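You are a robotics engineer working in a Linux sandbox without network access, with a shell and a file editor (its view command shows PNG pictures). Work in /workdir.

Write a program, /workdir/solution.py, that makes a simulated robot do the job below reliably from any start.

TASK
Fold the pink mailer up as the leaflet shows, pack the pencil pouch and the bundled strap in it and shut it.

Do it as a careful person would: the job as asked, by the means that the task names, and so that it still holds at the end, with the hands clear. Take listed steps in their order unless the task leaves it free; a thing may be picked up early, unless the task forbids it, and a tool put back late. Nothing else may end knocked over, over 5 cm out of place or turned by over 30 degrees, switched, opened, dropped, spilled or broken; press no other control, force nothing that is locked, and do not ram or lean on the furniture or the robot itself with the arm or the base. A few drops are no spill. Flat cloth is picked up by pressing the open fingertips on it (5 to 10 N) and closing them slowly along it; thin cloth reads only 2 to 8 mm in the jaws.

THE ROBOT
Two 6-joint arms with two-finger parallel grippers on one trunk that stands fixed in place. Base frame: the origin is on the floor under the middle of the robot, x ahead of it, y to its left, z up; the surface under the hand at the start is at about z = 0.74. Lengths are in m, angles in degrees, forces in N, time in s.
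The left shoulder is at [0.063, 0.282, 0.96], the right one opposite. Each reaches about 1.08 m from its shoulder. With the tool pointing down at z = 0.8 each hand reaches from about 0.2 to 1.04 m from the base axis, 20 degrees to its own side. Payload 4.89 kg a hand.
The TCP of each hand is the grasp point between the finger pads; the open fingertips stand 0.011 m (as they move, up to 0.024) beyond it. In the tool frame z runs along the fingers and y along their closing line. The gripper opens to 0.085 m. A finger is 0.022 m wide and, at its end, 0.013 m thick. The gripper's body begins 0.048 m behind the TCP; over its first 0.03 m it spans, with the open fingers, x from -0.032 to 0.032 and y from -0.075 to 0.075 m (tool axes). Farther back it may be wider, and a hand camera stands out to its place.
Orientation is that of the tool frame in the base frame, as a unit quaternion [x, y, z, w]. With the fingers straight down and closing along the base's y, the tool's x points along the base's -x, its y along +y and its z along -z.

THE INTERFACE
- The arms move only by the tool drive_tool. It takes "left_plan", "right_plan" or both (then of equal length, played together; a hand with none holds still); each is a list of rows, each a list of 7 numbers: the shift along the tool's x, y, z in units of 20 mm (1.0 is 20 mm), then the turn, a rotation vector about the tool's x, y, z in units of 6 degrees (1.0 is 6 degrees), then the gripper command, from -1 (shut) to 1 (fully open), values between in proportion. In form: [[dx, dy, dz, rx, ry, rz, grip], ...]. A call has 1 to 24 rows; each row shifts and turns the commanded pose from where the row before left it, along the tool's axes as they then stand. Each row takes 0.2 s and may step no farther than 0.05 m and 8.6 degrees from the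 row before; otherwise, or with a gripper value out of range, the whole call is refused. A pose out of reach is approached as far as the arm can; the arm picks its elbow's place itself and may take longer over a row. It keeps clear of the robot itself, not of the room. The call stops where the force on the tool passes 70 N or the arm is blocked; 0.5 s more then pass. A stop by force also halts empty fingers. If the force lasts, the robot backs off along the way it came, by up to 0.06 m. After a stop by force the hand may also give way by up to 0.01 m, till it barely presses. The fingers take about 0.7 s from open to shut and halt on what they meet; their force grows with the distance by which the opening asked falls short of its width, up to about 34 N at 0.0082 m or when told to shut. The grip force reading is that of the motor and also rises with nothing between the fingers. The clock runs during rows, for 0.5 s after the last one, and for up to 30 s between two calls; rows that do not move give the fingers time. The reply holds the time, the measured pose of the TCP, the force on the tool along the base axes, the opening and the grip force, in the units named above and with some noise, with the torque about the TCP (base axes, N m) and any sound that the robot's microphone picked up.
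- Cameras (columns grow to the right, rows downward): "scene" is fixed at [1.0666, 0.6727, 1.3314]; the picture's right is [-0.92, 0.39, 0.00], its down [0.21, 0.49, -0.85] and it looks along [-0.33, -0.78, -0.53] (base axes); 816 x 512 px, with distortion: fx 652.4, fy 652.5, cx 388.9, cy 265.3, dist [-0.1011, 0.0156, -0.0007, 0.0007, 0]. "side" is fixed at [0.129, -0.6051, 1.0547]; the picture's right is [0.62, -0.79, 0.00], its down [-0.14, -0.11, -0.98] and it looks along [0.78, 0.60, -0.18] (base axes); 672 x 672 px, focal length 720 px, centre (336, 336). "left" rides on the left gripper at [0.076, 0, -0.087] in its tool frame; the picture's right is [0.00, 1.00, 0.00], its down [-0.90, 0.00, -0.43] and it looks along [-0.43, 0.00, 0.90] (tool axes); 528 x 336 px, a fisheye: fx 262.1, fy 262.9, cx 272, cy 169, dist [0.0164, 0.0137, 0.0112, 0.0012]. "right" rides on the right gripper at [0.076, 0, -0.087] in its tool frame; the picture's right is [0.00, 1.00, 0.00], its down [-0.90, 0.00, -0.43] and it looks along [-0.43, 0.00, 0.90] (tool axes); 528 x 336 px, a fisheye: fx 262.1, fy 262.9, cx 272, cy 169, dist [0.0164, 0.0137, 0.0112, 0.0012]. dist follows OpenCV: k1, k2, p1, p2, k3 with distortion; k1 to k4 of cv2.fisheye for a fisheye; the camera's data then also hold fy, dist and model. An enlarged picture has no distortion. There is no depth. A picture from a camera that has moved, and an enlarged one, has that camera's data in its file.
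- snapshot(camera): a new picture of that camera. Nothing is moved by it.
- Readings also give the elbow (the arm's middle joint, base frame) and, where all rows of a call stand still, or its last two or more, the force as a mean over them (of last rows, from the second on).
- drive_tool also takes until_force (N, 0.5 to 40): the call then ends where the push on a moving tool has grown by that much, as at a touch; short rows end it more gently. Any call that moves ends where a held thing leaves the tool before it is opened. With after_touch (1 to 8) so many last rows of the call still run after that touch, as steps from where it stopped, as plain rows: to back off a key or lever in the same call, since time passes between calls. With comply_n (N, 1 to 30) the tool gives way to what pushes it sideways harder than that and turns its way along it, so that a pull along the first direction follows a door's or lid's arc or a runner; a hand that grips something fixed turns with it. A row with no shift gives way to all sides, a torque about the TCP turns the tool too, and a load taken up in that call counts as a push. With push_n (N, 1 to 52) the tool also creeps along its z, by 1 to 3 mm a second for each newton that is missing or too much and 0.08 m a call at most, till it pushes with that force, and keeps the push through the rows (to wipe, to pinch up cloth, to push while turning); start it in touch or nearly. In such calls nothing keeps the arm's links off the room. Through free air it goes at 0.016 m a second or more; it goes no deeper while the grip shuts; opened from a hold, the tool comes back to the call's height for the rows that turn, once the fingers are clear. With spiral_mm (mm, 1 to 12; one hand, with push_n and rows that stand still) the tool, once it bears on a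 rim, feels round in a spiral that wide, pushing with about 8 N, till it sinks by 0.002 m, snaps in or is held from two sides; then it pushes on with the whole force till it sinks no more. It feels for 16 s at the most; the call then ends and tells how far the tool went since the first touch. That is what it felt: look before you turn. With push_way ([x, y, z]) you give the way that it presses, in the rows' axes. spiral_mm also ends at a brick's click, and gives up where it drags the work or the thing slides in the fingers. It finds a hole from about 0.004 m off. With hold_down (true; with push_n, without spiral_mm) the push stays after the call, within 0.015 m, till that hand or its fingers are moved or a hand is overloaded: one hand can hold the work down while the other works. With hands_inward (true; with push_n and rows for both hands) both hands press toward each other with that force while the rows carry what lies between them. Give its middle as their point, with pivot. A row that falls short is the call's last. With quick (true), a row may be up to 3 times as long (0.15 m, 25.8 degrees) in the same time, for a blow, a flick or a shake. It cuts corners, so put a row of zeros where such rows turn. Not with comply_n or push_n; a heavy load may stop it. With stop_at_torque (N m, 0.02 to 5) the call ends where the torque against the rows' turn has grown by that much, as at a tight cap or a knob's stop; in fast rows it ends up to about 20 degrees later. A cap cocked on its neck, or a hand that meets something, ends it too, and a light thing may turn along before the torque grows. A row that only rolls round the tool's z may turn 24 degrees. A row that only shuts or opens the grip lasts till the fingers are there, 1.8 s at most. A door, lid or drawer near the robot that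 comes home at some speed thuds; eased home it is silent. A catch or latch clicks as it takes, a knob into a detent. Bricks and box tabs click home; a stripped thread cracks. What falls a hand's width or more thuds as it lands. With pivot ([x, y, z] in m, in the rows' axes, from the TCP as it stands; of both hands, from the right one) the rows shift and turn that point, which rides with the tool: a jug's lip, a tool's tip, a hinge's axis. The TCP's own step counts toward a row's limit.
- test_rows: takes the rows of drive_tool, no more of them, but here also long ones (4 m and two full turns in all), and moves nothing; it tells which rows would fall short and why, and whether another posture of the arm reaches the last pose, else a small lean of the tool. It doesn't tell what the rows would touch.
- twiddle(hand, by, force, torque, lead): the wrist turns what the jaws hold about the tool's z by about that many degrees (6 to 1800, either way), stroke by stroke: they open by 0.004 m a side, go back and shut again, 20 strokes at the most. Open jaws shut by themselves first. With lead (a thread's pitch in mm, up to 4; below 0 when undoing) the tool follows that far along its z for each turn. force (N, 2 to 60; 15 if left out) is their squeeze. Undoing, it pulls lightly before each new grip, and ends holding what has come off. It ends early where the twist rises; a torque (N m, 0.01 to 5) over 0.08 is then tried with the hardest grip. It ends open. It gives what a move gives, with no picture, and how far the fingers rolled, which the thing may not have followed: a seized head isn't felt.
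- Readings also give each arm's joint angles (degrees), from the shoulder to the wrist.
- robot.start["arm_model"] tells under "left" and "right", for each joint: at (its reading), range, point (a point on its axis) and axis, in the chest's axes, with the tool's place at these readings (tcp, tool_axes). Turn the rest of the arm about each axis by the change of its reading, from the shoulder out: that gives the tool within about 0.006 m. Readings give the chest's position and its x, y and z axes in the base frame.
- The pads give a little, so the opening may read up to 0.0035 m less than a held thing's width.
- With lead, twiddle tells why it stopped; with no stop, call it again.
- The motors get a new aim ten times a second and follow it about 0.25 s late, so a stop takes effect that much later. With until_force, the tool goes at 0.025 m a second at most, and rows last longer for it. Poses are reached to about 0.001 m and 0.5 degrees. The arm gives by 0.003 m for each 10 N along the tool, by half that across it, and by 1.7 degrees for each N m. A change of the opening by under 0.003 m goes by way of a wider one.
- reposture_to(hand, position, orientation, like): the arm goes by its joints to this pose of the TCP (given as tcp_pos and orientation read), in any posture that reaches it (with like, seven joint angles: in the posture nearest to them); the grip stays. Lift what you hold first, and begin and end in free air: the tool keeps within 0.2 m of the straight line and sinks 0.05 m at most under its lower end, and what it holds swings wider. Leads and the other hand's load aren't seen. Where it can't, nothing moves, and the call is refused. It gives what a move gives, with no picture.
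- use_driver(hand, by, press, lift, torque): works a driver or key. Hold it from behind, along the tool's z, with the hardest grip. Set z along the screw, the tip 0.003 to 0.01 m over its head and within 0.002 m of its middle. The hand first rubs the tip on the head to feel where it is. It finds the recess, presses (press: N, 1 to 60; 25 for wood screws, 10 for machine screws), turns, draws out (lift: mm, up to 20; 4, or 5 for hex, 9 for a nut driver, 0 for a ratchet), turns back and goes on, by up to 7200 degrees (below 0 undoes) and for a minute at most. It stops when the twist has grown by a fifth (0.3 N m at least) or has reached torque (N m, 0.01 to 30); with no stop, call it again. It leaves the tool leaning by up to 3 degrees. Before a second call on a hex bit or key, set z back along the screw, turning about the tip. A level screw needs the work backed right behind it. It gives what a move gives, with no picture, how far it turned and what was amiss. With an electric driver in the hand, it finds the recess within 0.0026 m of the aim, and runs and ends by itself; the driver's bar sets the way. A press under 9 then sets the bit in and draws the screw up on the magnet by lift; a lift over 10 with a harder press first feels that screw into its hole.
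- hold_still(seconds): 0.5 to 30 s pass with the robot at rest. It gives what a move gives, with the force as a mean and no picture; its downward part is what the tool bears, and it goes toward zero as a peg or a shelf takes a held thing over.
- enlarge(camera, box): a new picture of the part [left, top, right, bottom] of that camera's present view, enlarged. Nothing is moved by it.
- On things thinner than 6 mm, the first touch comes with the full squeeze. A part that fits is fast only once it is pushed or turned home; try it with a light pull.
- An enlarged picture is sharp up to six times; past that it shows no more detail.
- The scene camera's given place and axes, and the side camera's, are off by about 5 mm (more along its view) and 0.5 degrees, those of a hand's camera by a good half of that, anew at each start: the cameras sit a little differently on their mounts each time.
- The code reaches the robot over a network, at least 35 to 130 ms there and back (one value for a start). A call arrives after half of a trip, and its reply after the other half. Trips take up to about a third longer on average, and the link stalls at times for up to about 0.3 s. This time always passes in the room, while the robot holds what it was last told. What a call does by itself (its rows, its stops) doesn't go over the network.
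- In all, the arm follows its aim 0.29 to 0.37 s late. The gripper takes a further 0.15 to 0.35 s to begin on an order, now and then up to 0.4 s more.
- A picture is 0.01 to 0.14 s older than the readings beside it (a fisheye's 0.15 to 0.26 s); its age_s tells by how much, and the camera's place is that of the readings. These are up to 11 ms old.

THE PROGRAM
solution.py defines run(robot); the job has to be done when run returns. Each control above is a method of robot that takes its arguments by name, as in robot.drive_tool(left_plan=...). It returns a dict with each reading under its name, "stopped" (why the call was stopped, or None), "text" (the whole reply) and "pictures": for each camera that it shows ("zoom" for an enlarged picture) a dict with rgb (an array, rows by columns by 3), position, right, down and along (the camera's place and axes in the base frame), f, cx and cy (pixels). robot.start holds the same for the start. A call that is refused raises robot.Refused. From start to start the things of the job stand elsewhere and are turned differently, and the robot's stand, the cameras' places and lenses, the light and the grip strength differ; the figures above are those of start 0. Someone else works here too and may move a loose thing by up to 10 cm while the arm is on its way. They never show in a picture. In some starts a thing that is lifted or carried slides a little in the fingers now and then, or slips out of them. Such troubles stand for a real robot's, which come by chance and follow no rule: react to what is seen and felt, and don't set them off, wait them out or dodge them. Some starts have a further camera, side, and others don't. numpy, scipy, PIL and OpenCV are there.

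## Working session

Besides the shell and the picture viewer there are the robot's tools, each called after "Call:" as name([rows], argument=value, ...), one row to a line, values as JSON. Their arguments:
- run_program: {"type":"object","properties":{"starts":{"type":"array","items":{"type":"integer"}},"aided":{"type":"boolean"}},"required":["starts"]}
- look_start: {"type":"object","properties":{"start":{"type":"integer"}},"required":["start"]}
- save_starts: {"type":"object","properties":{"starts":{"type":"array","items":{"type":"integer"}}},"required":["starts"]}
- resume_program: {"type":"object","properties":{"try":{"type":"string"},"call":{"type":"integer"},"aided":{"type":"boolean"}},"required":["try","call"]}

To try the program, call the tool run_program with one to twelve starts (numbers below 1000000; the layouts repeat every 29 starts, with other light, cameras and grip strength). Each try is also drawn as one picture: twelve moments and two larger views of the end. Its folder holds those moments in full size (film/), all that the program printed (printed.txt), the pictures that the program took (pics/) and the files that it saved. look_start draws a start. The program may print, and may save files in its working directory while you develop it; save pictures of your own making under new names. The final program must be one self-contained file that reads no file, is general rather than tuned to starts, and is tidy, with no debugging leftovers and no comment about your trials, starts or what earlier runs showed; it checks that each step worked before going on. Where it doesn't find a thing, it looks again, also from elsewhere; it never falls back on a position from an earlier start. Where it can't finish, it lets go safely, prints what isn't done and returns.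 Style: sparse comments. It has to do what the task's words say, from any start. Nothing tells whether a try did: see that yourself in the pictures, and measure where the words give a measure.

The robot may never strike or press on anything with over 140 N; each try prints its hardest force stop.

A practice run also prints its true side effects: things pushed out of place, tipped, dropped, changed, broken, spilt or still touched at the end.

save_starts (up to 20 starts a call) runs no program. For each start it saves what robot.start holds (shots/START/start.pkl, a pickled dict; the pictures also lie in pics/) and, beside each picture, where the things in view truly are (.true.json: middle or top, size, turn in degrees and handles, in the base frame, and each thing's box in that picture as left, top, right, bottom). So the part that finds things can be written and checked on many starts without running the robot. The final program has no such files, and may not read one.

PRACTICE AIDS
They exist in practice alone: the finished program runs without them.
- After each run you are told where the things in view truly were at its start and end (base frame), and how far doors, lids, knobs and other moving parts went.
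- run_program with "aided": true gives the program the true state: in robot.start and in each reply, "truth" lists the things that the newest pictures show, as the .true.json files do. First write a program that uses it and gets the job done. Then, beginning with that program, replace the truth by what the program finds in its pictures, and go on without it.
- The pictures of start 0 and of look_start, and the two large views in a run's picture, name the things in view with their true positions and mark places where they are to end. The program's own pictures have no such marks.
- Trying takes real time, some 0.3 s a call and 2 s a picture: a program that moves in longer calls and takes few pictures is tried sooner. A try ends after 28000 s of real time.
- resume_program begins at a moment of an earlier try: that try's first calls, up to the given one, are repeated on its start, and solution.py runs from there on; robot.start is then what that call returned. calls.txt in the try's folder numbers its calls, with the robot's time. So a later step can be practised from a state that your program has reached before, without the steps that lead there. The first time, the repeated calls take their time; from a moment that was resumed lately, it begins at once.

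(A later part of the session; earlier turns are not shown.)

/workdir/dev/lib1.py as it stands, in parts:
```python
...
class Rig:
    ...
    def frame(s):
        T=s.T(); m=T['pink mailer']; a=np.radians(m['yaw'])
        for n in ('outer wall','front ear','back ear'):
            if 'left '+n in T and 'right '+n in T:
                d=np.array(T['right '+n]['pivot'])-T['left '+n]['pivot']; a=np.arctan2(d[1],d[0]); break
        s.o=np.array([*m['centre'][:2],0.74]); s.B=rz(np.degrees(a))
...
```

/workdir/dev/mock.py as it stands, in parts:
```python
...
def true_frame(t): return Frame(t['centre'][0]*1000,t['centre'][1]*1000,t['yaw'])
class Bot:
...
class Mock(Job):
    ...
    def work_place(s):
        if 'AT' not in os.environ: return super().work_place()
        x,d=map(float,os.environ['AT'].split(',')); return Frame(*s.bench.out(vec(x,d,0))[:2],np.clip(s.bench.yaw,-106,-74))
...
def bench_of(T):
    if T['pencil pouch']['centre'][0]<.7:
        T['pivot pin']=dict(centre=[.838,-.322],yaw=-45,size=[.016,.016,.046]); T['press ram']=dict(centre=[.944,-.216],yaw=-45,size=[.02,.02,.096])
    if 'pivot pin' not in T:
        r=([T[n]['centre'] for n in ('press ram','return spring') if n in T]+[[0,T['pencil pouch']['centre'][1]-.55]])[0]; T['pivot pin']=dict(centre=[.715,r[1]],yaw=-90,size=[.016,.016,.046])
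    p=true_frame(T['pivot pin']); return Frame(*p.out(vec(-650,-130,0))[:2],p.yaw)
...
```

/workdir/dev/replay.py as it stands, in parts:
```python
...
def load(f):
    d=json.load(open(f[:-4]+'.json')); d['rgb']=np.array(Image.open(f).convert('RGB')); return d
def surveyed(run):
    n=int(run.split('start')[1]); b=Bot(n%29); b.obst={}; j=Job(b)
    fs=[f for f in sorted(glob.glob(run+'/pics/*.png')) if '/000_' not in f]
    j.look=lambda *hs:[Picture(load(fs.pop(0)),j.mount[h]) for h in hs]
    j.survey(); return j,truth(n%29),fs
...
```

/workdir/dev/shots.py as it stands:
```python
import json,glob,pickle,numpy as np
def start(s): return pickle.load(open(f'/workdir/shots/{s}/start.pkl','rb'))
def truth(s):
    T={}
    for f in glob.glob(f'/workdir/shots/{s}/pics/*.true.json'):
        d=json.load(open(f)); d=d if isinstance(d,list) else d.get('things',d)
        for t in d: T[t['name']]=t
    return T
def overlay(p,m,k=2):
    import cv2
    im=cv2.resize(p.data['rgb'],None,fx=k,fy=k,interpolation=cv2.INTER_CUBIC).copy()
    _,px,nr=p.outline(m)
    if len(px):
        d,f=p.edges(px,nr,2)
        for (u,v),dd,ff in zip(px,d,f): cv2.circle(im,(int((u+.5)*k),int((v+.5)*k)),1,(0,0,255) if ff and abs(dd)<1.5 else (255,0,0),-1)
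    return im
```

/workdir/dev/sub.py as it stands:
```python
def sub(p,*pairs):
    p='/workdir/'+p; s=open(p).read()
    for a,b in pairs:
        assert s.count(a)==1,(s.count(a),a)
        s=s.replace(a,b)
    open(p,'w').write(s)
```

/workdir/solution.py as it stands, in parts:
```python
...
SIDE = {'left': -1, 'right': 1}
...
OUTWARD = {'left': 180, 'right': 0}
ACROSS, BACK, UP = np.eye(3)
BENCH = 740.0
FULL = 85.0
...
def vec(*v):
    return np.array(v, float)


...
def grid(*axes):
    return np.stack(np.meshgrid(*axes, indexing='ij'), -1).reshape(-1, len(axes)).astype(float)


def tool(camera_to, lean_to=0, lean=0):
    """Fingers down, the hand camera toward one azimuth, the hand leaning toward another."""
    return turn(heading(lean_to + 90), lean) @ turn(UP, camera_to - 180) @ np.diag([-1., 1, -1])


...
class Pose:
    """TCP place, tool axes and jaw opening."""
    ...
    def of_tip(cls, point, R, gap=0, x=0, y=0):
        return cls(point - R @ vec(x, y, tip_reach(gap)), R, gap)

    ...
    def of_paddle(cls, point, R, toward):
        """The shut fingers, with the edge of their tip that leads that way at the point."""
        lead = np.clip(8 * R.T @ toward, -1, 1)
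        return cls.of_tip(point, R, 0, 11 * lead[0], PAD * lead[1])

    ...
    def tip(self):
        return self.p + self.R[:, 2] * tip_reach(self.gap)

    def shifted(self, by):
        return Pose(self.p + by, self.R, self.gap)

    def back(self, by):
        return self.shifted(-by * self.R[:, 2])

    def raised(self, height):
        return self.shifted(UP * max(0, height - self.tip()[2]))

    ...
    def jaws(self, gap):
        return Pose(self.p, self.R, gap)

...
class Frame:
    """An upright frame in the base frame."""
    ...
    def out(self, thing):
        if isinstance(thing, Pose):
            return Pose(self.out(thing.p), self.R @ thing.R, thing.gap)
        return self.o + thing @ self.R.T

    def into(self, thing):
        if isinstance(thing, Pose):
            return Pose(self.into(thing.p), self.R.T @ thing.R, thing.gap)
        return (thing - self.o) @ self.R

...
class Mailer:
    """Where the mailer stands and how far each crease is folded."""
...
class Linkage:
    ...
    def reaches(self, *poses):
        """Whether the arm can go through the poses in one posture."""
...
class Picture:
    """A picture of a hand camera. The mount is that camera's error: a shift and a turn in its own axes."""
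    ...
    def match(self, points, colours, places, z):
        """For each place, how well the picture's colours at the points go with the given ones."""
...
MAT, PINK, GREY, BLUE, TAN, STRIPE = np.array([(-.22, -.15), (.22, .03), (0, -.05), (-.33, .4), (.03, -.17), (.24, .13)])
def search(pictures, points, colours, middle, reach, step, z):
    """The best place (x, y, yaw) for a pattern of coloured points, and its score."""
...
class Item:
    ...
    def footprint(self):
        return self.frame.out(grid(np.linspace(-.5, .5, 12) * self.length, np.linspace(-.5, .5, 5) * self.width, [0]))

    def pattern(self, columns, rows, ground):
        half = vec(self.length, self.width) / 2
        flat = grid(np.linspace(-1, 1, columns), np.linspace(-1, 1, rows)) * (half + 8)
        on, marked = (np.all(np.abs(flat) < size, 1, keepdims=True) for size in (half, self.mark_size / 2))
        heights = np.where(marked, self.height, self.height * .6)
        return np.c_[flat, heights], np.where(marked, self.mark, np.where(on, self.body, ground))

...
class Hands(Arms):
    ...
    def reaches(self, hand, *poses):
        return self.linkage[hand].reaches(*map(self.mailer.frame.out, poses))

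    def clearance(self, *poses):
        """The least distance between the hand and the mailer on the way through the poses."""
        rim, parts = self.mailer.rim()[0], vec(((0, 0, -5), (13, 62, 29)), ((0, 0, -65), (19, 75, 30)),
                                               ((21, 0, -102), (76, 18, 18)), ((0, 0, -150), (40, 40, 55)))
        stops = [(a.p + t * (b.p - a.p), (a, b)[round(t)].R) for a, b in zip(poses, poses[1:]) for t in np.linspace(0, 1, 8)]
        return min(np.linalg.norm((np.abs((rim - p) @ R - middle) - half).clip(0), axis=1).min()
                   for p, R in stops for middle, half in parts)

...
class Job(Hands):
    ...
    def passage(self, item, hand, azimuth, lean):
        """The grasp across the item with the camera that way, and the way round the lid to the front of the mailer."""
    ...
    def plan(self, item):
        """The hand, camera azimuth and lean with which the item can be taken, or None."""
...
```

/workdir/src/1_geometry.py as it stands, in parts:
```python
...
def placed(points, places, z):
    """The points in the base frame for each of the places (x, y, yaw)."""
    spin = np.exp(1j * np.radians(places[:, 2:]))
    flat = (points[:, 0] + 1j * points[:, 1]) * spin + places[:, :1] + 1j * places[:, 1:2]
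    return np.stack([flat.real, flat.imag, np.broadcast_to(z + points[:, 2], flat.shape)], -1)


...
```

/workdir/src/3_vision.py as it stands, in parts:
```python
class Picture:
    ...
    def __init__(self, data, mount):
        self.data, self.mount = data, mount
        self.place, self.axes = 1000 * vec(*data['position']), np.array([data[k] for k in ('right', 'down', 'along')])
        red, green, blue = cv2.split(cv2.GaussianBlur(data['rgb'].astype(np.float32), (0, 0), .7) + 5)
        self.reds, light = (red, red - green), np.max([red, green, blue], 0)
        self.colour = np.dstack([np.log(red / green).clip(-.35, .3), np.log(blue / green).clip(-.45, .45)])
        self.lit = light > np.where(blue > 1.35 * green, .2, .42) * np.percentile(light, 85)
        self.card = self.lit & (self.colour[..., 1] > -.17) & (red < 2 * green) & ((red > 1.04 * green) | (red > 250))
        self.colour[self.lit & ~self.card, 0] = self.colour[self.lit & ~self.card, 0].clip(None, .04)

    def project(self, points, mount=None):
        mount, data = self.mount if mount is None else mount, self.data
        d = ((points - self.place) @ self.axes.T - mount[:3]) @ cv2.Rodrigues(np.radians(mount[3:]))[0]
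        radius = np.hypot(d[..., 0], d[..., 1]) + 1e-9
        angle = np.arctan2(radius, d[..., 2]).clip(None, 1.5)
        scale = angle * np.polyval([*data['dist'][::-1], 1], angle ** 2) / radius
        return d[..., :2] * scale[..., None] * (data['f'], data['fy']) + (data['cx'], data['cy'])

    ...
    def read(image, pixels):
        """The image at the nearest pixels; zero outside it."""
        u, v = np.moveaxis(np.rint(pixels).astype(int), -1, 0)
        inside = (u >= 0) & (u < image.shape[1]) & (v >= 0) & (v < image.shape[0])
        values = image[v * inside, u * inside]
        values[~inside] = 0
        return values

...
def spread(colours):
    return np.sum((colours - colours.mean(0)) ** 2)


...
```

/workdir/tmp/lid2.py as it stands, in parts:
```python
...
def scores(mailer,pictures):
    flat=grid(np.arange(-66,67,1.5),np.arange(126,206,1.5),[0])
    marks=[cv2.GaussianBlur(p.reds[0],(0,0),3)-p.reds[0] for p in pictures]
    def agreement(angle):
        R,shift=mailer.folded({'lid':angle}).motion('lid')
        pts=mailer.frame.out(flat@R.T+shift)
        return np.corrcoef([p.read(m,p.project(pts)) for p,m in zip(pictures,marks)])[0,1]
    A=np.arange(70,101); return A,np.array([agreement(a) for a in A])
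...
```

```bash
cd /workdir; sed -n '/    def route/,/    def travel/p' solution.py; sed -n '/    def let_go/,/^$/p' solution.py; sed -n '70,140p' dev/mock.py
```

```text
    def route(self, hand, goal, height):
        """The way to above the goal, with the fingertips at least so high."""
        frame, start = self.mailer.frame, self.linkage[hand].drawn_in(self.aim[hand].raised(BENCH + height))
        return [frame.into(pose) for pose in (start, *self.across(hand, start, frame.out(goal.raised(height))))]

    def travel(self, goals, height, *then):
    def let_go(self):
        """Each hand puts down what it carries, opens a little, draws back and rises."""
        for hand in sorted(SIDE, key=lambda hand: -self.pose(hand).p[2]):
            if self.gap(hand) > max(30, self.aim[hand].gap + 8) and not self.resisted(hand, 4):
                self.move({hand: [self.aim[hand].shifted(UP * (BENCH - self.aim[hand].tip()[2]))]}, until_force=4)
            self.rebase(hand, min(FULL, self.gap(hand) + 25))
            here = self.aim[hand]
            clear = here.back(60 if here.tip()[2] < BENCH + 230 else 0)
            for pose in here, clear, self.linkage[hand].drawn_in(clear.raised(BENCH + 250)):
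                self.move({hand: [pose]})

    if 'pivot pin' not in T:
        r=([T[n]['centre'] for n in ('press ram','return spring') if n in T]+[[0,T['pencil pouch']['centre'][1]-.55]])[0]; T['pivot pin']=dict(centre=[.715,r[1]],yaw=-90,size=[.016,.016,.046])
    p=true_frame(T['pivot pin']); return Frame(*p.out(vec(-650,-130,0))[:2],p.yaw)
def obstacles(T):
    B=bench_of(T); O={}; lf=true_frame(T['leaflet']) if 'leaflet' in T else Frame(*B.out(vec(270,556,0))[:2],B.yaw)
    g=grid(np.arange(-210,211,10),np.arange(0,1.01,.03)); O['leaflet']=lf.out(np.c_[g[:,0],-96+186*g[:,1],265*g[:,1]])
    for n,t in T.items():
        if n in('pivot pin','press ram','return spring','ball grip','pencil pouch','bundled strap'):
            h=np.array(t['size'])*500; O[n]=true_frame(t).out(kin.boxpts(-h*[1,1,0],h*[1,1,2]))
    return {k:spatial.KDTree(v) for k,v in O.items()}
FULLCHECK='arms' in sys.argv
import os; LAST=int(os.environ.get('LAST',99)); FROM=int(os.environ.get('FROM',0))
if __name__=='__main__':
  for n in [int(a) for a in sys.argv[1:] if a.isdigit()]:
    b=Bot(n); j=Mock(b); j.T=truth(n); b.obst=obstacles(j.T)
    for i,(name,step,_) in enumerate(j.steps()):
        b.stage=name
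        if i>LAST: break
        FULLCHECK='arms' in sys.argv and i>=FROM
        if 'packing' in name: b.obst['box']=spatial.KDTree(j.mailer.frame.out(j.mailer.rim()[0]))
        else: b.obst.pop('box',0)
        try: step()
        except Trouble as e:
            import traceback; print('  TROUBLE',name,e,[f.name+':%d'%f.lineno for f in traceback.extract_tb(e.__traceback__)][1:3]); break
    print(n,'at',j.mailer.frame.o[:2],j.mailer.frame.yaw,getattr(j,'carrier',''),getattr(j,'picks',''),'calls',b.calls,'t%.0f'%b.t)
    for (st,k),v in b.notes.items(): print('    ',st[-16:],'|',k,*v)
```

```bash
cd /workdir; sed -n '/    def clearance/,/^$/p' solution.py; sed -n '/    def pin(/,/^$/p' solution.py; sed -n '/    def of_paddle/,/^$/p' solution.py;  sed -n '/^def tool(/,/^$/p' solution.py; grep -n "^OUTWARD\|^SIDE" solution.py
cat > dev/reachtest.py <<'E'
import sys; sys.argv=[sys.argv[0]]+sys.argv[1:]
sys.path.insert(0,'/workdir/dev')
import mock
from mock import *
n=int(sys.argv[1]); rng=np.random.default_rng(n)
b=Bot(n); j=Mock(b); j.T=truth(n); b.obst={}
j.mailer=Mailer(true_frame(j.T['pink mailer'])); j.bench=bench_of(j.T)
for it in j.items: it.frame=true_frame(j.T[it.name])
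j.place=j.work_place(); j.mailer=Mailer(j.place)
homes=[it.frame for it in j.items]
print(n,'place',j.place.o[:2],j.place.yaw,'bench',j.bench.o[:2],j.bench.yaw)
for it,home in zip(j.items,homes):
    res=[]
    for i in range(int(sys.argv[2])):
        r=[0,3,3,3][i] if i<4 else 100*np.sqrt(rng.random()); a=rng.random()*6.283
        it.frame=Frame(home.o[0]+r*np.cos(a),home.o[1]+r*np.sin(a),home.yaw+(rng.normal()*1 if i<4 else rng.uniform(-90,90)))
        fp=j.bench.into(it.footprint())
        if fp[:,1].max()>455 or fp[:,0].min()<0: continue
        p=j.plan(it)
        if p: res.append('.'); continue
        middle=j.mailer.frame.into(it.frame.o)*(1,1,0); hand='left' if middle[0]<0 else 'right'
        way=vec(205*SIDE[hand],170,0)-middle; way*=min(1,110/np.linalg.norm(way)); az=270+25*SIDE[hand]
        press=Pose.of_paddle(middle+it.height*UP,tool(az,az,28),-UP); c=j.clearance(press.raised(120),press,press.shifted(way)); k='d'
        if c<5: press=Pose.of_tip(middle+it.height*UP,tool(OUTWARD[hand])); k='v'
        ok=j.reaches(hand,press.raised(100),press,press.shifted(way))
        res.append(k if ok else k.upper())
        if not ok: print('   ',it.name,i,it.frame.o[:2],round(it.frame.yaw),'bench',j.bench.into(it.frame.o)[:2],k,'clear %.0f'%c)
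    print(it.name,''.join(res))
E
time python dev/reachtest.py 4 40
```

```text
    def clearance(self, *poses):
        """The least distance between the hand and the mailer on the way through the poses."""
        rim, parts = self.mailer.rim()[0], vec(((0, 0, -5), (13, 62, 29)), ((0, 0, -65), (19, 75, 30)),
                                               ((21, 0, -102), (76, 18, 18)), ((0, 0, -150), (40, 40, 55)))
        stops = [(a.p + t * (b.p - a.p), (a, b)[round(t)].R) for a, b in zip(poses, poses[1:]) for t in np.linspace(0, 1, 8)]
        return min(np.linalg.norm((np.abs((rim - p) @ R - middle) - half).clip(0), axis=1).min()
                   for p, R in stops for middle, half in parts)

    def pin(self, hand, pose, newtons, height):
        self.travel({hand: pose}, height, pose.shifted(8 * UP))
        if not self.go(hand, pose.shifted(-6 * UP), until_force=3, step=3):
            raise Trouble('the %s hand found nothing to hold down' % hand)
        self.push(hand, newtons, -UP)

    def of_paddle(cls, point, R, toward):
        """The shut fingers, with the edge of their tip that leads that way at the point."""
        lead = np.clip(8 * R.T @ toward, -1, 1)
        return cls.of_tip(point, R, 0, 11 * lead[0], PAD * lead[1])

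def tool(camera_to, lean_to=0, lean=0):
    """Fingers down, the hand camera toward one azimuth, the hand leaning toward another."""
    return turn(heading(lean_to + 90), lean) @ turn(UP, camera_to - 180) @ np.diag([-1., 1, -1])

11:SIDE = {'left': -1, 'right': 1}
13:OUTWARD = {'left': 180, 'right': 0}
189:SIDE_SHAPES = [LATCHED, *grid((0, 15, 30, 45), [0, 40], [0]), *grid((45, 60, 75), [40], [70])]
4 place [665.  90.] -90.0 bench [585. 380.] -90.0
pencil pouch ...........
bundled strap dddd.d...ddd.d...ddd.dd.
real	0m8.671s
user	0m7.326s
sys	0m0.263s
```

```bash
cd /workdir; sed -i 's/if fp\[:,1\].max()>455 or fp\[:,0\].min()<0: continue/if i>=4 and (fp[:,1].max()>460 or fp[:,0].min()<-15): continue/' dev/reachtest.py; time python dev/reachtest.py 4 60; for n in 0 3 8 12 16; do python dev/reachtest.py $n 30; done
```

```text
4 place [665.  90.] -90.0 bench [585. 380.] -90.0
pencil pouch ........................
bundled strap dddddd.dd.ddd..d.d....d...d.ddd
0 place [665. -50.] -90.0 bench [585. 180.] -90.0
pencil pouch ddddddd.d.d..d
bundled strap .......d.......d......
3 place [665. 110.] -90.0 bench [585. 380.] -90.0
pencil pouch .......d.ddd.
bundled strap ...................d..........
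8 place [665. -10.] -90.0 bench [585. 230.] -90.0
pencil pouch dddd.d......dd..
bundled strap ..............................
12 place [665.  50.] -90.0 bench [585. 330.] -90.0
pencil pouch dddd.dd...
bundled strap .......d....d.......ddd.d....
16 place [524. -28.] -74 bench [286.  46.] -45
pencil pouch ......dd.d....
bundled strap ...........d...dd...d...
real	0m10.795s
user	0m10.552s
sys	0m0.097s
```

```bash
cd /workdir; sed -n '/^class Pose/,/    def of_paddle/p' solution.py; sed -n '/    def jaws/,/^$/p;/    def raised/,/^$/p;/    def back(/,/^$/p' solution.py
cat > dev/reach2.py <<'E'
import sys
sys.path.insert(0,'/workdir/dev')
import mock
from mock import *
n=4; rng=np.random.default_rng(1)
b=Bot(n); j=Mock(b); j.T=truth(n); b.obst={}
j.bench=bench_of(j.T); it=j.items[0]; home=true_frame(j.T[it.name])
from collections import Counter
C=Counter()
for i in range(120):
    j.mailer=Mailer(Frame(665+rng.normal()*2,83+rng.normal()*3,-89+rng.normal()))
    it.frame=Frame(home.o[0]+rng.normal()*4,home.o[1]+rng.normal()*4,home.yaw+rng.normal()*2)
    p=j.plan(it)
    if p is None: C['noplan']+=1; continue
    g=j.passage(it,*p)[0].jaws(FULL).back(90)
    C[(p[2],j.reaches(p[0],g.raised(g.tip()[2])))]+=1
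print(C)
E
time python dev/reach2.py
```

```text
class Pose:
    """TCP place, tool axes and jaw opening."""

    def __init__(self, p, R, gap):
        self.p, self.R, self.gap = np.asarray(p, float), R, gap

    @classmethod
    def of_tip(cls, point, R, gap=0, x=0, y=0):
        return cls(point - R @ vec(x, y, tip_reach(gap)), R, gap)

    @classmethod
    def of_paddle(cls, point, R, toward):
    def back(self, by):
        return self.shifted(-by * self.R[:, 2])

    def raised(self, height):
        return self.shifted(UP * max(0, height - self.tip()[2]))

    def jaws(self, gap):
        return Pose(self.p, self.R, gap)

Counter({(12, True): 106, (0, True): 12, (22, True): 2})
real	0m26.547s
user	0m25.156s
sys	0m0.154s
```

```bash
cd /workdir; cat dev/replay.py; timeout 300 python dev/replay.py 080_start245634 2>&1 | tail -12; sed -n '/    def survey/,/^$/p;/    def overview/,/^$/p' solution.py; sed -n '/^class Item/,/    def slid/p' solution.py
```

```text
# replay.py RUN : repeats the survey on the run's saved pictures
import sys,glob,json; sys.path.insert(0,'/workdir/dev')
from mock import *
from PIL import Image
def load(f):
    d=json.load(open(f[:-4]+'.json')); d['rgb']=np.array(Image.open(f).convert('RGB')); return d
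def surveyed(run):
    n=int(run.split('start')[1]); b=Bot(n%29); b.obst={}; j=Job(b)
    fs=[f for f in sorted(glob.glob(run+'/pics/*.png')) if '/000_' not in f]
    j.look=lambda *hs:[Picture(load(fs.pop(0)),j.mount[h]) for h in hs]
    j.survey(); return j,truth(n%29),fs
if __name__=='__main__':
  np.set_printoptions(precision=1)
  for run in sorted(sum((glob.glob('/workdir/runs/%s*'%a) for a in sys.argv[1:]),[])):
    j,T,_=surveyed(run); B=bench_of(T)
    print(run,'mailer',j.mailer.frame.o[:2],'bench',j.bench.o[:2],'%.0f'%j.bench.yaw,'true',B.o[:2])
    for it in j.items: print('  ',it.name,it.frame and (it.frame.o[:2],it.frame.yaw),'true',B.into(true_frame(T[it.name]).o)[:2])
    j.expect({'front':72}); p=j.work_place(); print('   place',p.o[:2],p.yaw,j.bench.into(p.o)[:2])
/workdir/runs/080_start245634 mailer [707.6 157.5] bench [580.9 387.6] -89 true [585. 380.]
   pencil pouch (array([1096.8,  299.6]), np.float64(69.375)) true [ 60. 383.]
   bundled strap (array([985.3, -66.4]), np.float64(-81.375)) true [448. 403.]
   place [663.5  98.3] -89.4805683202013 [290.  80.]
    def overview(self, x, apart):
        self.travel({hand: self.mailer.frame.into(Pose.of_tip(vec(x, -k * apart, BENCH + 360), tool(-90 * k)))
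                     for hand, k in SIDE.items()}, 360)
        return self.look(*SIDE)

    def survey(self):
        """Finds the blank, the bench and the items, and learns from the blank how the cameras sit on the hands."""
        for x, apart in (720, 230), (640, 300), (780, 180):
            pictures = self.overview(x, apart)
            mailer, share = fit(locate(self.mailer, pictures, (680, 0, -80), (230, 330, 100)), pictures, {})
            if share > .3:
                break
        else:
            raise Trouble('the blank is not to be seen')
        x, y, _ = mailer.frame.o
        self.travel({hand: self.mailer.frame.into(Pose.of_tip(vec(x - 50, y / 2 - k * 170, BENCH + 300), tool(180, 0, 10)))
                     for hand, k in SIDE.items()}, 300)
        pictures += self.look(*SIDE)
        self.mailer, share = fit(mailer, pictures, {}, list(self.mount.values()))
        self.bench = find_bench(pictures, self.mailer)
        if share < .6 or self.bench is None:
            raise Trouble('the blank is not seen clearly')
        for item in self.items:
            item.frame = item.find(pictures[:2], self.bench.out(vec(300, 260, 0)), 380)
            if item.frame is None:
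                self.sight(item)

class Item:
    """A thing to pack, known by its colour and that of a mark on its top."""

    def __init__(self, name, size, body, mark, mark_size):
        self.name, (self.length, self.width, self.height) = name, size
        self.body, self.mark, self.mark_size = body, mark, vec(*mark_size)
        self.frame = None

    def footprint(self):
        return self.frame.out(grid(np.linspace(-.5, .5, 12) * self.length, np.linspace(-.5, .5, 5) * self.width, [0]))

    def pattern(self, columns, rows, ground):
        half = vec(self.length, self.width) / 2
        flat = grid(np.linspace(-1, 1, columns), np.linspace(-1, 1, rows)) * (half + 8)
        on, marked = (np.all(np.abs(flat) < size, 1, keepdims=True) for size in (half, self.mark_size / 2))
        heights = np.where(marked, self.height, self.height * .6)
        return np.c_[flat, heights], np.where(marked, self.mark, np.where(on, self.body, ground))

    def find(self, pictures, middle, reach, z=BENCH, ground=MAT):
        """The frame under the item, or None."""
        place, _ = search(pictures, *self.pattern(8, 5, ground), (*middle[:2], 0), (reach, reach, 90), (10, 10, 15), z)
        place, score = search(pictures, *self.pattern(30, 15, ground), place, (9, 9, 9), (3, 3, 3), z)
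        return Frame(*place, z) if score > (.6 if ground is MAT else .5) else None

    def slid(self, picture, frame):
```

```bash
cd /workdir; sed -n '/^def search/,/^$/p' solution.py; sed -n '/    def read(/,/^$/p' solution.py; grep -n "Item(\|^MAT\|^PINK\|\.find(" solution.py
cat > dev/itemchk.py <<'E'
import sys; sys.path.insert(0,'/workdir/dev')
from replay import *
import pickle,os
def data(run):
    f='/workdir/tmp/sv_%s.pkl'%run.split('/')[-1]
    if os.path.exists(f): return pickle.load(open(f,'rb'))
    j,T,fs=surveyed(run)
    al=[f for f in sorted(glob.glob(run+'/pics/*.png')) if '/000_' not in f]
    d=dict(files=al[:4],mount={h:j.mount[h].copy() for h in SIDE},bench=(j.bench.o[0],j.bench.o[1],j.bench.yaw),found=[it.frame and (*it.frame.o[:2],it.frame.yaw) for it in j.items],
      true=[(*true_frame(T[it.name]).o[:2],true_frame(T[it.name]).yaw) for it in j.items],used=len(al)-len(fs))
    pickle.dump(d,open(f,'wb')); return d
if __name__=='__main__':
  for run in sorted(sum((glob.glob('/workdir/runs/%s*'%a) for a in sys.argv[1:]),[])):
    try: d=data(run)
    except Exception as e: print(run,'ERR',repr(e)); continue
    print(run.split('/')[-1],d['used'],[None if f is None else round(float(np.hypot(f[0]-t[0],f[1]-t[1]))) for f,t in zip(d['found'],d['true'])],flush=True)
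E
(python dev/itemchk.py 078 079 073 > tmp/ic1.txt 2>&1 &) ; python dev/itemchk.py 080 076 > tmp/ic2.txt 2>&1; sleep 20; cat tmp/ic1.txt tmp/ic2.txt | paste - - -
```

```text
def search(pictures, points, colours, middle, reach, step, z):
    """The best place (x, y, yaw) for a pattern of coloured points, and its score."""
    step = np.array(step, float)
    places = middle + grid(*(s * np.arange(-(r // s), r // s + 1) for r, s in zip(reach, step)))
    for _ in range(4):
        scores = np.max([picture.match(points, colours, places, z) for picture in pictures], 0)
        best, step = places[np.argsort(-scores)[:8]], step / 2
        places = np.unique((best[:, None] + grid(*[range(-2, 3)] * 3) * step).reshape(-1, 3), axis=0)
    return best[0], scores.max()

    def read(image, pixels):
        """The image at the nearest pixels; zero outside it."""
        u, v = np.moveaxis(np.rint(pixels).astype(int), -1, 0)
        inside = (u >= 0) & (u < image.shape[1]) & (v >= 0) & (v < image.shape[0])
        values = image[v * inside, u * inside]
        values[~inside] = 0
        return values

473:MAT, PINK, GREY, BLUE, TAN, STRIPE = np.array([(-.22, -.15), (.22, .03), (0, -.05), (-.33, .4), (.03, -.17), (.24, .13)])
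786:        self.items = [Item('pencil pouch', (125, 50, 18), GREY, STRIPE, (125, 12)),
787:                      Item('bundled strap', (110, 36, 16), BLUE, TAN, (42, 36))]
830:            item.frame = item.find(pictures[:2], self.bench.out(vec(300, 260, 0)), 380)
1162:            item.frame = item.find(self.overview(x, apart), self.bench.out(vec(320, 260, 0)), 420)
1217:        before, item.frame = item.frame, item.find(self.look(hand), item.frame.o, 130)
1258:        return item.find(pictures, self.mailer.frame.o, 50, BENCH + floor, PINK) is not None
073_start20 4 [1, 2]	073_start21 4 [3, 0]	073_start22 4 [1, 2]
073_start23 4 [3, 2]	078_start109 4 [2, 2]	078_start117 4 [1, 3]
078_start126 4 [5, 1]	078_start147 4 [2, 2]	079_start130 4 [2, 2]
079_start132 4 [1, 1]	079_start137 4 [4, 2]	079_start150 4 [2, 1]
079_start153 4 [6, 1]	/workdir/runs/076_start24 ERR FileNotFoundError(2, 'No such file or directory')	/workdir/runs/076_start25 ERR FileNotFoundError(2, 'No such file or directory')
/workdir/runs/076_start26 ERR FileNotFoundError(2, 'No such file or directory')	/workdir/runs/076_start27 ERR FileNotFoundError(2, 'No such file or directory')	/workdir/runs/076_start28 ERR FileNotFoundError(2, 'No such file or directory')
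080_start245634 4 [130, 3]	080_start30468 4 [3, 1]	080_start343599 4 [1, 0]
080_start506589 4 [2, 1]	080_start594819 4 [1, 2]	080_start622500 4 [1, 2]
080_start659007 4 [2, 0]	080_start705989 4 [2, 3]	080_start707780 4 [2, 2]
080_start758533 4 [1, 1]	080_start801464 4 [1, 1]	080_start802558 4 [1, 2]
```

```bash
cd /workdir; python - <<'E'
from PIL import Image
import glob
fs=[f for f in sorted(glob.glob('runs/080_start245634/pics/*.png')) if '/000_' not in f][:2]
M=Image.new('RGB',(1584,504))
for i,f in enumerate(fs): M.paste(Image.open(f).resize((792,504)),(i*792,0))
M.save('tmp/m.png')
E
```

```text
(no output)
```

View /workdir/tmp/m.png

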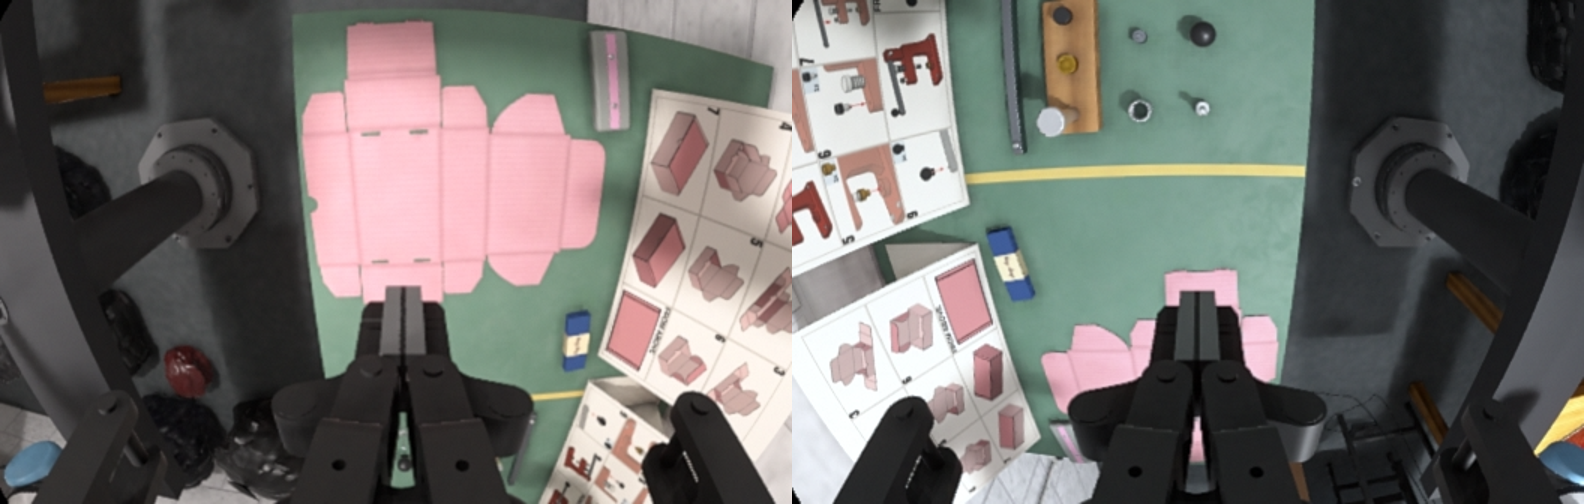

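```bash
cd /workdir; sed -n '/    def match(/,/^$/p' solution.py; sed -n '/    def slid/,/^$/p' solution.py | head -14; cat tmp/ic1.txt | tail -4; cat > dev/itemsc.py <<'E'
import sys; sys.path.insert(0,'/workdir/dev')
from replay import *
import pickle
np.set_printoptions(precision=2)
for f in sorted(glob.glob('/workdir/tmp/sv_*.pkl')):
    d=pickle.load(open(f,'rb')); pics=[Picture(load(x),d['mount']['left' if 'left' in x else 'right']) for x in d['files'][:2]]
    B=Frame(*d['bench']); items=Job(Bot(0)).items; out=[]
    for it,t in zip(items,d['true']):
        mid=B.out(vec(300,260,0)); P=it.pattern(8,5,MAT)
        places=vec(*mid[:2],0)+grid(np.arange(-380,381,10),np.arange(-380,381,10),np.arange(-90,91,15))
        sc=np.max([p.match(*P,places,BENCH) for p in pics],0); near=np.hypot(*(places[:,:2]-t[:2]).T)<50
        bf=places[~near][sc[~near].argmax()]
        ft=search(pics,*it.pattern(30,15,MAT),vec(*t),(9,9,9),(3,3,3),BENCH)[1]; ff=search(pics,*it.pattern(30,15,MAT),bf,(9,9,9),(3,3,3),BENCH)[1]
        out.append('c %.2f/%.2f f %.2f/%.2f y%4.0f'%(sc[near].max(),sc[~near].max(),ft,ff,B.into(vec(*bf[:2],BENCH))[1]))
    print(f[-16:-4],' | '.join(out),flush=True)
E
timeout 560 python dev/itemsc.py
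```

```text
    def match(self, points, colours, places, z):
        """For each place, how well the picture's colours at the points go with the given ones."""
        scores = []
        for some in np.array_split(places, len(places) * len(points) // 300000 + 1):
            pixels = self.project(placed(points, some, z))
            weight = self.read(self.lit, pixels)[..., None]
            count = weight.sum(1, keepdims=True) + 1e-6
            seen, wanted = (weight * (c - (weight * c).sum(1, keepdims=True) / count)
                            for c in (self.read(self.colour, pixels), colours))
            noise = .04 ** 2 * len(points)
            scores.append((seen * wanted).sum((1, 2)) / np.sqrt(((seen ** 2).sum((1, 2)) + noise) * spread(colours)))
        return np.concatenate(scores)

    def slid(self, picture, frame):
        """How far the item lies from the frame along its length, going by its end toward the frame's X."""
        points, colours = self.pattern(60, 15, MAT)
        end, shifts = points[:, 0] > self.length / 2 - 20, np.arange(-35, 36)
        places = np.array([(*frame.out(shift * ACROSS)[:2], frame.yaw) for shift in shifts])
        return shifts[np.argmax(picture.match(points[end], colours[end], places, frame.o[2]))]

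079_start137 4 [4, 2]
079_start150 4 [2, 1]
079_start153 4 [6, 1]
079_start164 4 [2, 1]
_073_start20 c 0.96/0.71 f 0.92/0.64 y 518 | c 0.92/0.59 f 0.84/0.52 y 413
_073_start21 c 0.89/0.69 f 0.85/0.65 y 486 | c 0.94/0.61 f 0.87/0.57 y 316
_073_start22 c 0.95/0.74 f 0.90/0.68 y 518 | c 0.91/0.58 f 0.90/0.57 y 352
_073_start23 c 0.92/0.75 f 0.89/0.69 y 500 | c 0.82/0.64 f 0.86/0.61 y 280
078_start109 c 0.94/0.76 f 0.89/0.67 y 522 | c 0.86/0.59 f 0.90/0.57 y 337
078_start117 c 0.95/0.69 f 0.90/0.65 y 485 | c 0.93/0.60 f 0.86/0.55 y 295
078_start126 c 0.91/0.69 f 0.88/0.64 y 486 | c 0.92/0.60 f 0.87/0.53 y 267
078_start147 c 0.93/0.74 f 0.89/0.66 y 509 | c 0.92/0.61 f 0.88/0.59 y 371
079_start130 c 0.92/0.67 f 0.84/0.63 y 480 | c 0.93/0.57 f 0.86/0.51 y 374
079_start132 c 0.92/0.70 f 0.84/0.65 y 466 | c 0.86/0.57 f 0.83/0.55 y 417
079_start137 c 0.89/0.71 f 0.85/0.65 y 486 | c 0.95/0.63 f 0.87/0.56 y 274
079_start150 c 0.96/0.73 f 0.91/0.66 y 509 | c 0.83/0.61 f 0.87/0.57 y 293
079_start153 c 0.86/0.72 f 0.84/0.65 y 541 | c 0.96/0.61 f 0.94/0.57 y 348
079_start164 c 0.95/0.72 f 0.92/0.66 y 501 | c 0.77/0.59 f 0.87/0.53 y 238
_start245634 c 0.69/0.74 f 0.72/0.66 y 511 | c 0.91/0.55 f 0.83/0.45 y 359
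0_start30468 c 0.96/0.71 f 0.89/0.65 y 529 | c 0.88/0.56 f 0.91/0.53 y 132
_start343599 c 0.94/0.71 f 0.88/0.65 y 541 | c 0.94/0.57 f 0.91/0.49 y 249
_start506589 c 0.93/0.73 f 0.87/0.64 y 529 | c 0.96/0.56 f 0.90/0.56 y 411
_start594819 c 0.94/0.69 f 0.88/0.65 y 528 | c 0.90/0.53 f 0.87/0.53 y 342
_start622500 c 0.81/0.78 f 0.81/0.65 y 510 | c 0.79/0.58 f 0.89/0.59 y 369
_start659007 c 0.80/0.66 f 0.75/0.63 y 539 | c 0.95/0.63 f 0.89/0.53 y 261
_start705989 c 0.92/0.75 f 0.86/0.62 y 500 | c 0.76/0.56 f 0.70/0.50 y 210
_start707780 c 0.96/0.76 f 0.91/0.66 y 520 | c 0.97/0.56 f 0.92/0.51 y 289
_start758533 c 0.96/0.75 f 0.91/0.69 y 508 | c 0.78/0.59 f 0.85/0.56 y 384
_start801464 c 0.95/0.75 f 0.92/0.67 y 528 | c 0.90/0.61 f 0.84/0.53 y 413
_start802558 c 0.87/0.74 f 0.84/0.64 y 530 | c 0.94/0.62 f 0.89/0.55 y 278
```

```bash
cd /workdir; grep -n "search(" solution.py; sed -n '/^def locate/,/^$/p' solution.py; sed -n '/^def find_bench/,/^class /p' solution.py | head -22; grep -n "def search\|class Item\|def match" src/*.py; cat dev/sub.py | head -12
```

```text
476:def search(pictures, points, colours, middle, reach, step, z):
497:    place, _ = search(pictures, pattern, colours, middle, reach, (18, 18, 8), mailer.frame.o[2])
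582:        place, _ = search(pictures, *self.pattern(8, 5, ground), (*middle[:2], 0), (reach, reach, 90), (10, 10, 15), z)
583:        place, score = search(pictures, *self.pattern(30, 15, ground), place, (9, 9, 9), (3, 3, 3), z)
def locate(mailer, pictures, middle, reach):
    """The mailer, folded as it is, at the place where its silhouette fits best."""
    points, _, outward = mailer.rim()
    keep = np.unique(np.concatenate([picture.outline(mailer)[0] for picture in pictures]))
    if not any(mailer.angle.values()) or len(keep) < 40:
        inside = np.linalg.norm((points + 12 * outward)[:, None] - points, axis=2).min(1) < 8
        keep = np.flatnonzero(~inside)
    keep = keep[::len(keep) // 60 + 1]
    pattern = np.vstack([points[keep] - 13 * outward[keep], points[keep] + 13 * outward[keep]])
    colours = np.repeat([PINK, MAT], len(keep), 0)
    place, _ = search(pictures, pattern, colours, middle, reach, (18, 18, 8), mailer.frame.o[2])
    return Mailer(Frame(*place, mailer.frame.o[2]), mailer.angle)

def find_bench(pictures, mailer):
    """The frame at the front left corner of the green mat under the mailer, or None."""
    xs, ys = np.arange(250, 1250, 4), np.arange(-700, 700, 4)
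    cells = grid(xs, ys, [BENCH])
    green = np.zeros(len(cells), bool)
    for picture in pictures:
        red, blue = picture.read(picture.colour * picture.lit[..., None], picture.project(cells)).T
        green |= (red < -.11) & (blue < .35 * red + .03)
    patches = ndimage.label(ndimage.binary_opening(green.reshape(len(xs), -1), iterations=2))[0].ravel()
    beside = spatial.KDTree(mailer.frame.out(mailer.rim()[0])).query(cells)[0] < 12
    mat = cells[np.isin(patches, np.flatnonzero(np.bincount(patches[beside])[1:] > 15) + 1)]
    if len(mat) < 2000:
        return None
    frame = min((Frame(0, 0, mailer.frame.yaw + by) for by in range(-45, 45)),
                key=lambda frame: np.ptp(frame.into(mat)[:, :2], axis=0).prod())
    return Frame(*frame.out(frame.into(mat).min(0))[:2], frame.yaw)


class Hands(Arms):
src/3_vision.py:33:    def match(self, points, colours, places, z):
src/3_vision.py:95:def search(pictures, points, colours, middle, reach, step, z):
src/3_vision.py:181:class Item:
def sub(p,*pairs):
    p='/workdir/'+p; s=open(p).read()
    for a,b in pairs:
        assert s.count(a)==1,(s.count(a),a)
        s=s.replace(a,b)
    open(p,'w').write(s)
```

```bash
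cd /workdir; python - <<'E'
import sys; sys.path.insert(0,'dev')
from sub import sub
sub('src/3_vision.py',
("""        self.colour[self.lit & ~self.card, 0] = self.colour[self.lit & ~self.card, 0].clip(None, .04)
""","""        self.green = self.lit & (self.colour[..., 0] < -.11) & (self.colour[..., 1] < .35 * self.colour[..., 0] + .03)
        self.colour[self.lit & ~self.card, 0] = self.colour[self.lit & ~self.card, 0].clip(None, .04)
"""),
("""    def match(self, points, colours, places, z):
        \"\"\"For each place, how well the picture's colours at the points go with the given ones.\"\"\"
""","""    def match(self, points, colours, places, z, on_mat=False):
        \"\"\"For each place, how well the picture's colours at the points go with the given ones.\"\"\"
"""),
("""spread(colours)))
        return np.concatenate(scores)
""","""spread(colours)))
            if on_mat:  # the leaflet's drawings have like colours, but no green round them
                scores[-1] *= np.minimum(1, 3 * self.read(self.green, pixels[:, np.all(colours == MAT, 1)]).mean(1))
        return np.concatenate(scores)
"""),
("def search(pictures, points, colours, middle, reach, step, z):","def search(pictures, points, colours, middle, reach, step, z, on_mat=False):"),
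("picture.match(points, colours, places, z) for picture","picture.match(points, colours, places, z, on_mat) for picture"),
("""        place, _ = search(pictures, *self.pattern(8, 5, ground), (*middle[:2], 0), (reach, reach, 90), (10, 10, 15), z)
        place, score = search(pictures, *self.pattern(30, 15, ground), place, (9, 9, 9), (3, 3, 3), z)
        return Frame(*place, z) if score > (.6 if ground is MAT else .5) else None
""","""        on_mat = ground is MAT
        place, _ = search(pictures, *self.pattern(8, 5, ground), (*middle[:2], 0), (reach, reach, 90), (10, 10, 15), z, on_mat)
        place, score = search(pictures, *self.pattern(30, 15, ground), place, (9, 9, 9), (3, 3, 3), z, on_mat)
        return Frame(*place, z) if score > (.6 if on_mat else .5) else None
"""),
("""        red, blue = picture.read(picture.colour * picture.lit[..., None], picture.project(cells)).T
        green |= (red < -.11) & (blue < .35 * red + .03)
""","""        green |= picture.read(picture.green, picture.project(cells))
"""))
E
cat > dev/itemsc.py <<'E'
import sys; sys.path.insert(0,'/workdir/dev')
from replay import *
import pickle
np.set_printoptions(precision=2)
rows=[]
for f in sorted(glob.glob('/workdir/tmp/sv_*.pkl')):
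    d=pickle.load(open(f,'rb')); pics=[Picture(load(x),d['mount']['left' if 'left' in x else 'right']) for x in d['files'][:2]]
    B=Frame(*d['bench']); items=Job(Bot(0)).items; out=[]
    for it,t in zip(items,d['true']):
        mid=B.out(vec(300,260,0)); P=it.pattern(8,5,MAT); Q=it.pattern(30,15,MAT)
        places=vec(*mid[:2],0)+grid(np.arange(-380,381,10),np.arange(-380,381,10),np.arange(-90,91,15))
        sc=np.max([p.match(*P,places,BENCH,True) for p in pics],0); near=np.hypot(*(places[:,:2]-t[:2]).T)<50
        bf=places[~near][sc[~near].argmax()]
        pl,ft=search(pics,*Q,vec(*t),(9,9,9),(3,3,3),BENCH,True); ff=search(pics,*Q,bf,(9,9,9),(3,3,3),BENCH,True)[1]
        sh=max(p.read(p.green,p.project(placed(Q[0][np.all(Q[1]==MAT,1)],pl[None],BENCH))).mean() for p in pics)
        out+=[sc[near].max(),sc[~near].max(),ft,ff,sh]
    rows.append(out)
    if out[0]-out[1]<.2 or out[5]-out[6]<.15: print(f[-16:-4],np.array(out),flush=True)
rows=np.array(rows); print(len(rows),'cols: coarse true,false, fine true,false, green share x2'); print('min',rows.min(0)); print('max',rows.max(0))
E
timeout 570 python dev/itemsc.py
```

```text
_073_start21 [0.89 0.69 0.85 0.65 0.71 0.94 0.61 0.87 0.57 0.55]
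079_start137 [0.89 0.71 0.85 0.65 0.71 0.95 0.63 0.87 0.56 0.55]
079_start153 [0.86 0.68 0.84 0.6  0.8  0.96 0.61 0.94 0.57 0.69]
_start245634 [0.69 0.67 0.72 0.61 0.35 0.91 0.55 0.83 0.45 0.38]
_start622500 [0.81 0.65 0.81 0.58 0.79 0.79 0.58 0.89 0.59 0.46]
_start659007 [0.8  0.61 0.75 0.46 0.45 0.95 0.63 0.89 0.53 0.53]
27 cols: coarse true,false, fine true,false, green share x2
min [0.69 0.5  0.72 0.43 0.35 0.76 0.52 0.7  0.45 0.33]
max [0.96 0.72 0.92 0.65 1.   0.97 0.64 0.94 0.59 0.69]
```

```bash
cd /workdir; cat > dev/itemring.py <<'E'
import sys; sys.path.insert(0,'/workdir/dev')
from replay import *
import pickle
np.set_printoptions(precision=2)
def ring(it,m):
    a,b=it.length/2+m,it.width/2+m
    g=grid(np.linspace(-a,a,9),np.linspace(-b,b,5),[0]); return g[(abs(g[:,0])==a)|(abs(g[:,1])==b)]
R={}
for f in sorted(glob.glob('/workdir/tmp/sv_*.pkl')):
    d=pickle.load(open(f,'rb')); pics=[Picture(load(x),d['mount']['left' if 'left' in x else 'right']) for x in d['files'][:2]]
    B=Frame(*d['bench']); items=Job(Bot(0)).items
    for it,t in list(zip(items,d['true'])):
        mid=B.out(vec(300,260,0)); P=it.pattern(8,5,MAT)
        places=vec(*mid[:2],0)+grid(np.arange(-380,381,10),np.arange(-380,381,10),np.arange(-90,91,15))
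        near=np.hypot(*(places[:,:2]-t[:2]).T)<50
        S=np.array([p.match(*P,places,BENCH) for p in pics]); keep=S.max(0)>.45; S=S[:,keep]; pl=places[keep]; near=near[keep]
        for m in 14,20,28:
            G=np.array([p.read(p.green,p.project(placed(ring(it,m),pl,BENCH))).mean(1) for p in pics])
            for full in .5,.6,.7:
                sc=(S*np.minimum(1,G/full)).max(0)
                R.setdefault((it.name,m,full),[]).append((sc[near].max(),sc[~near].max() if (~near).any() else 0))
for k,v in R.items():
    v=np.array(v); print(k,'true low',np.sort(v[:,0])[:3],'false high',np.sort(v[:,1])[-3:],'margin',np.sort(v[:,0]-v[:,1])[:2])
E
timeout 570 python dev/itemring.py
```

```text
('pencil pouch', 14, 0.5) true low [0.58 0.8  0.81] false high [0.66 0.66 0.72] margin [-0.06  0.16]
('pencil pouch', 14, 0.6) true low [0.48 0.8  0.81] false high [0.64 0.64 0.65] margin [-0.14  0.2 ]
('pencil pouch', 14, 0.7) true low [0.41 0.71 0.81] false high [0.6  0.62 0.62] margin [-0.21  0.15]
('pencil pouch', 20, 0.5) true low [0.63 0.8  0.81] false high [0.65 0.66 0.72] margin [0.01 0.16]
('pencil pouch', 20, 0.6) true low [0.53 0.79 0.8 ] false high [0.63 0.64 0.65] margin [-0.09  0.2 ]
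('pencil pouch', 20, 0.7) true low [0.45 0.68 0.8 ] false high [0.59 0.61 0.62] margin [-0.17  0.16]
('pencil pouch', 28, 0.5) true low [0.58 0.8  0.81] false high [0.64 0.66 0.72] margin [-0.03  0.19]
('pencil pouch', 28, 0.6) true low [0.49 0.73 0.8 ] false high [0.63 0.63 0.65] margin [-0.13  0.21]
('pencil pouch', 28, 0.7) true low [0.42 0.63 0.8 ] false high [0.57 0.6  0.62] margin [-0.2   0.11]
('bundled strap', 14, 0.5) true low [0.76 0.77 0.78] false high [0.61 0.63 0.63] margin [0.18 0.19]
('bundled strap', 14, 0.6) true low [0.74 0.76 0.77] false high [0.61 0.63 0.63] margin [0.18 0.18]
('bundled strap', 14, 0.7) true low [0.63 0.65 0.77] false high [0.61 0.61 0.63] margin [0.07 0.14]
('bundled strap', 20, 0.5) true low [0.76 0.77 0.78] false high [0.61 0.63 0.63] margin [0.18 0.19]
('bundled strap', 20, 0.6) true low [0.74 0.77 0.78] false high [0.61 0.63 0.63] margin [0.18 0.18]
('bundled strap', 20, 0.7) true low [0.63 0.69 0.77] false high [0.6  0.61 0.63] margin [0.07 0.1 ]
('bundled strap', 28, 0.5) true low [0.76 0.77 0.78] false high [0.61 0.63 0.63] margin [0.18 0.19]
('bundled strap', 28, 0.6) true low [0.68 0.74 0.77] false high [0.61 0.62 0.63] margin [0.12 0.19]
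('bundled strap', 28, 0.7) true low [0.59 0.64 0.69] false high [0.58 0.6  0.63] margin [0.03 0.1 ]
```

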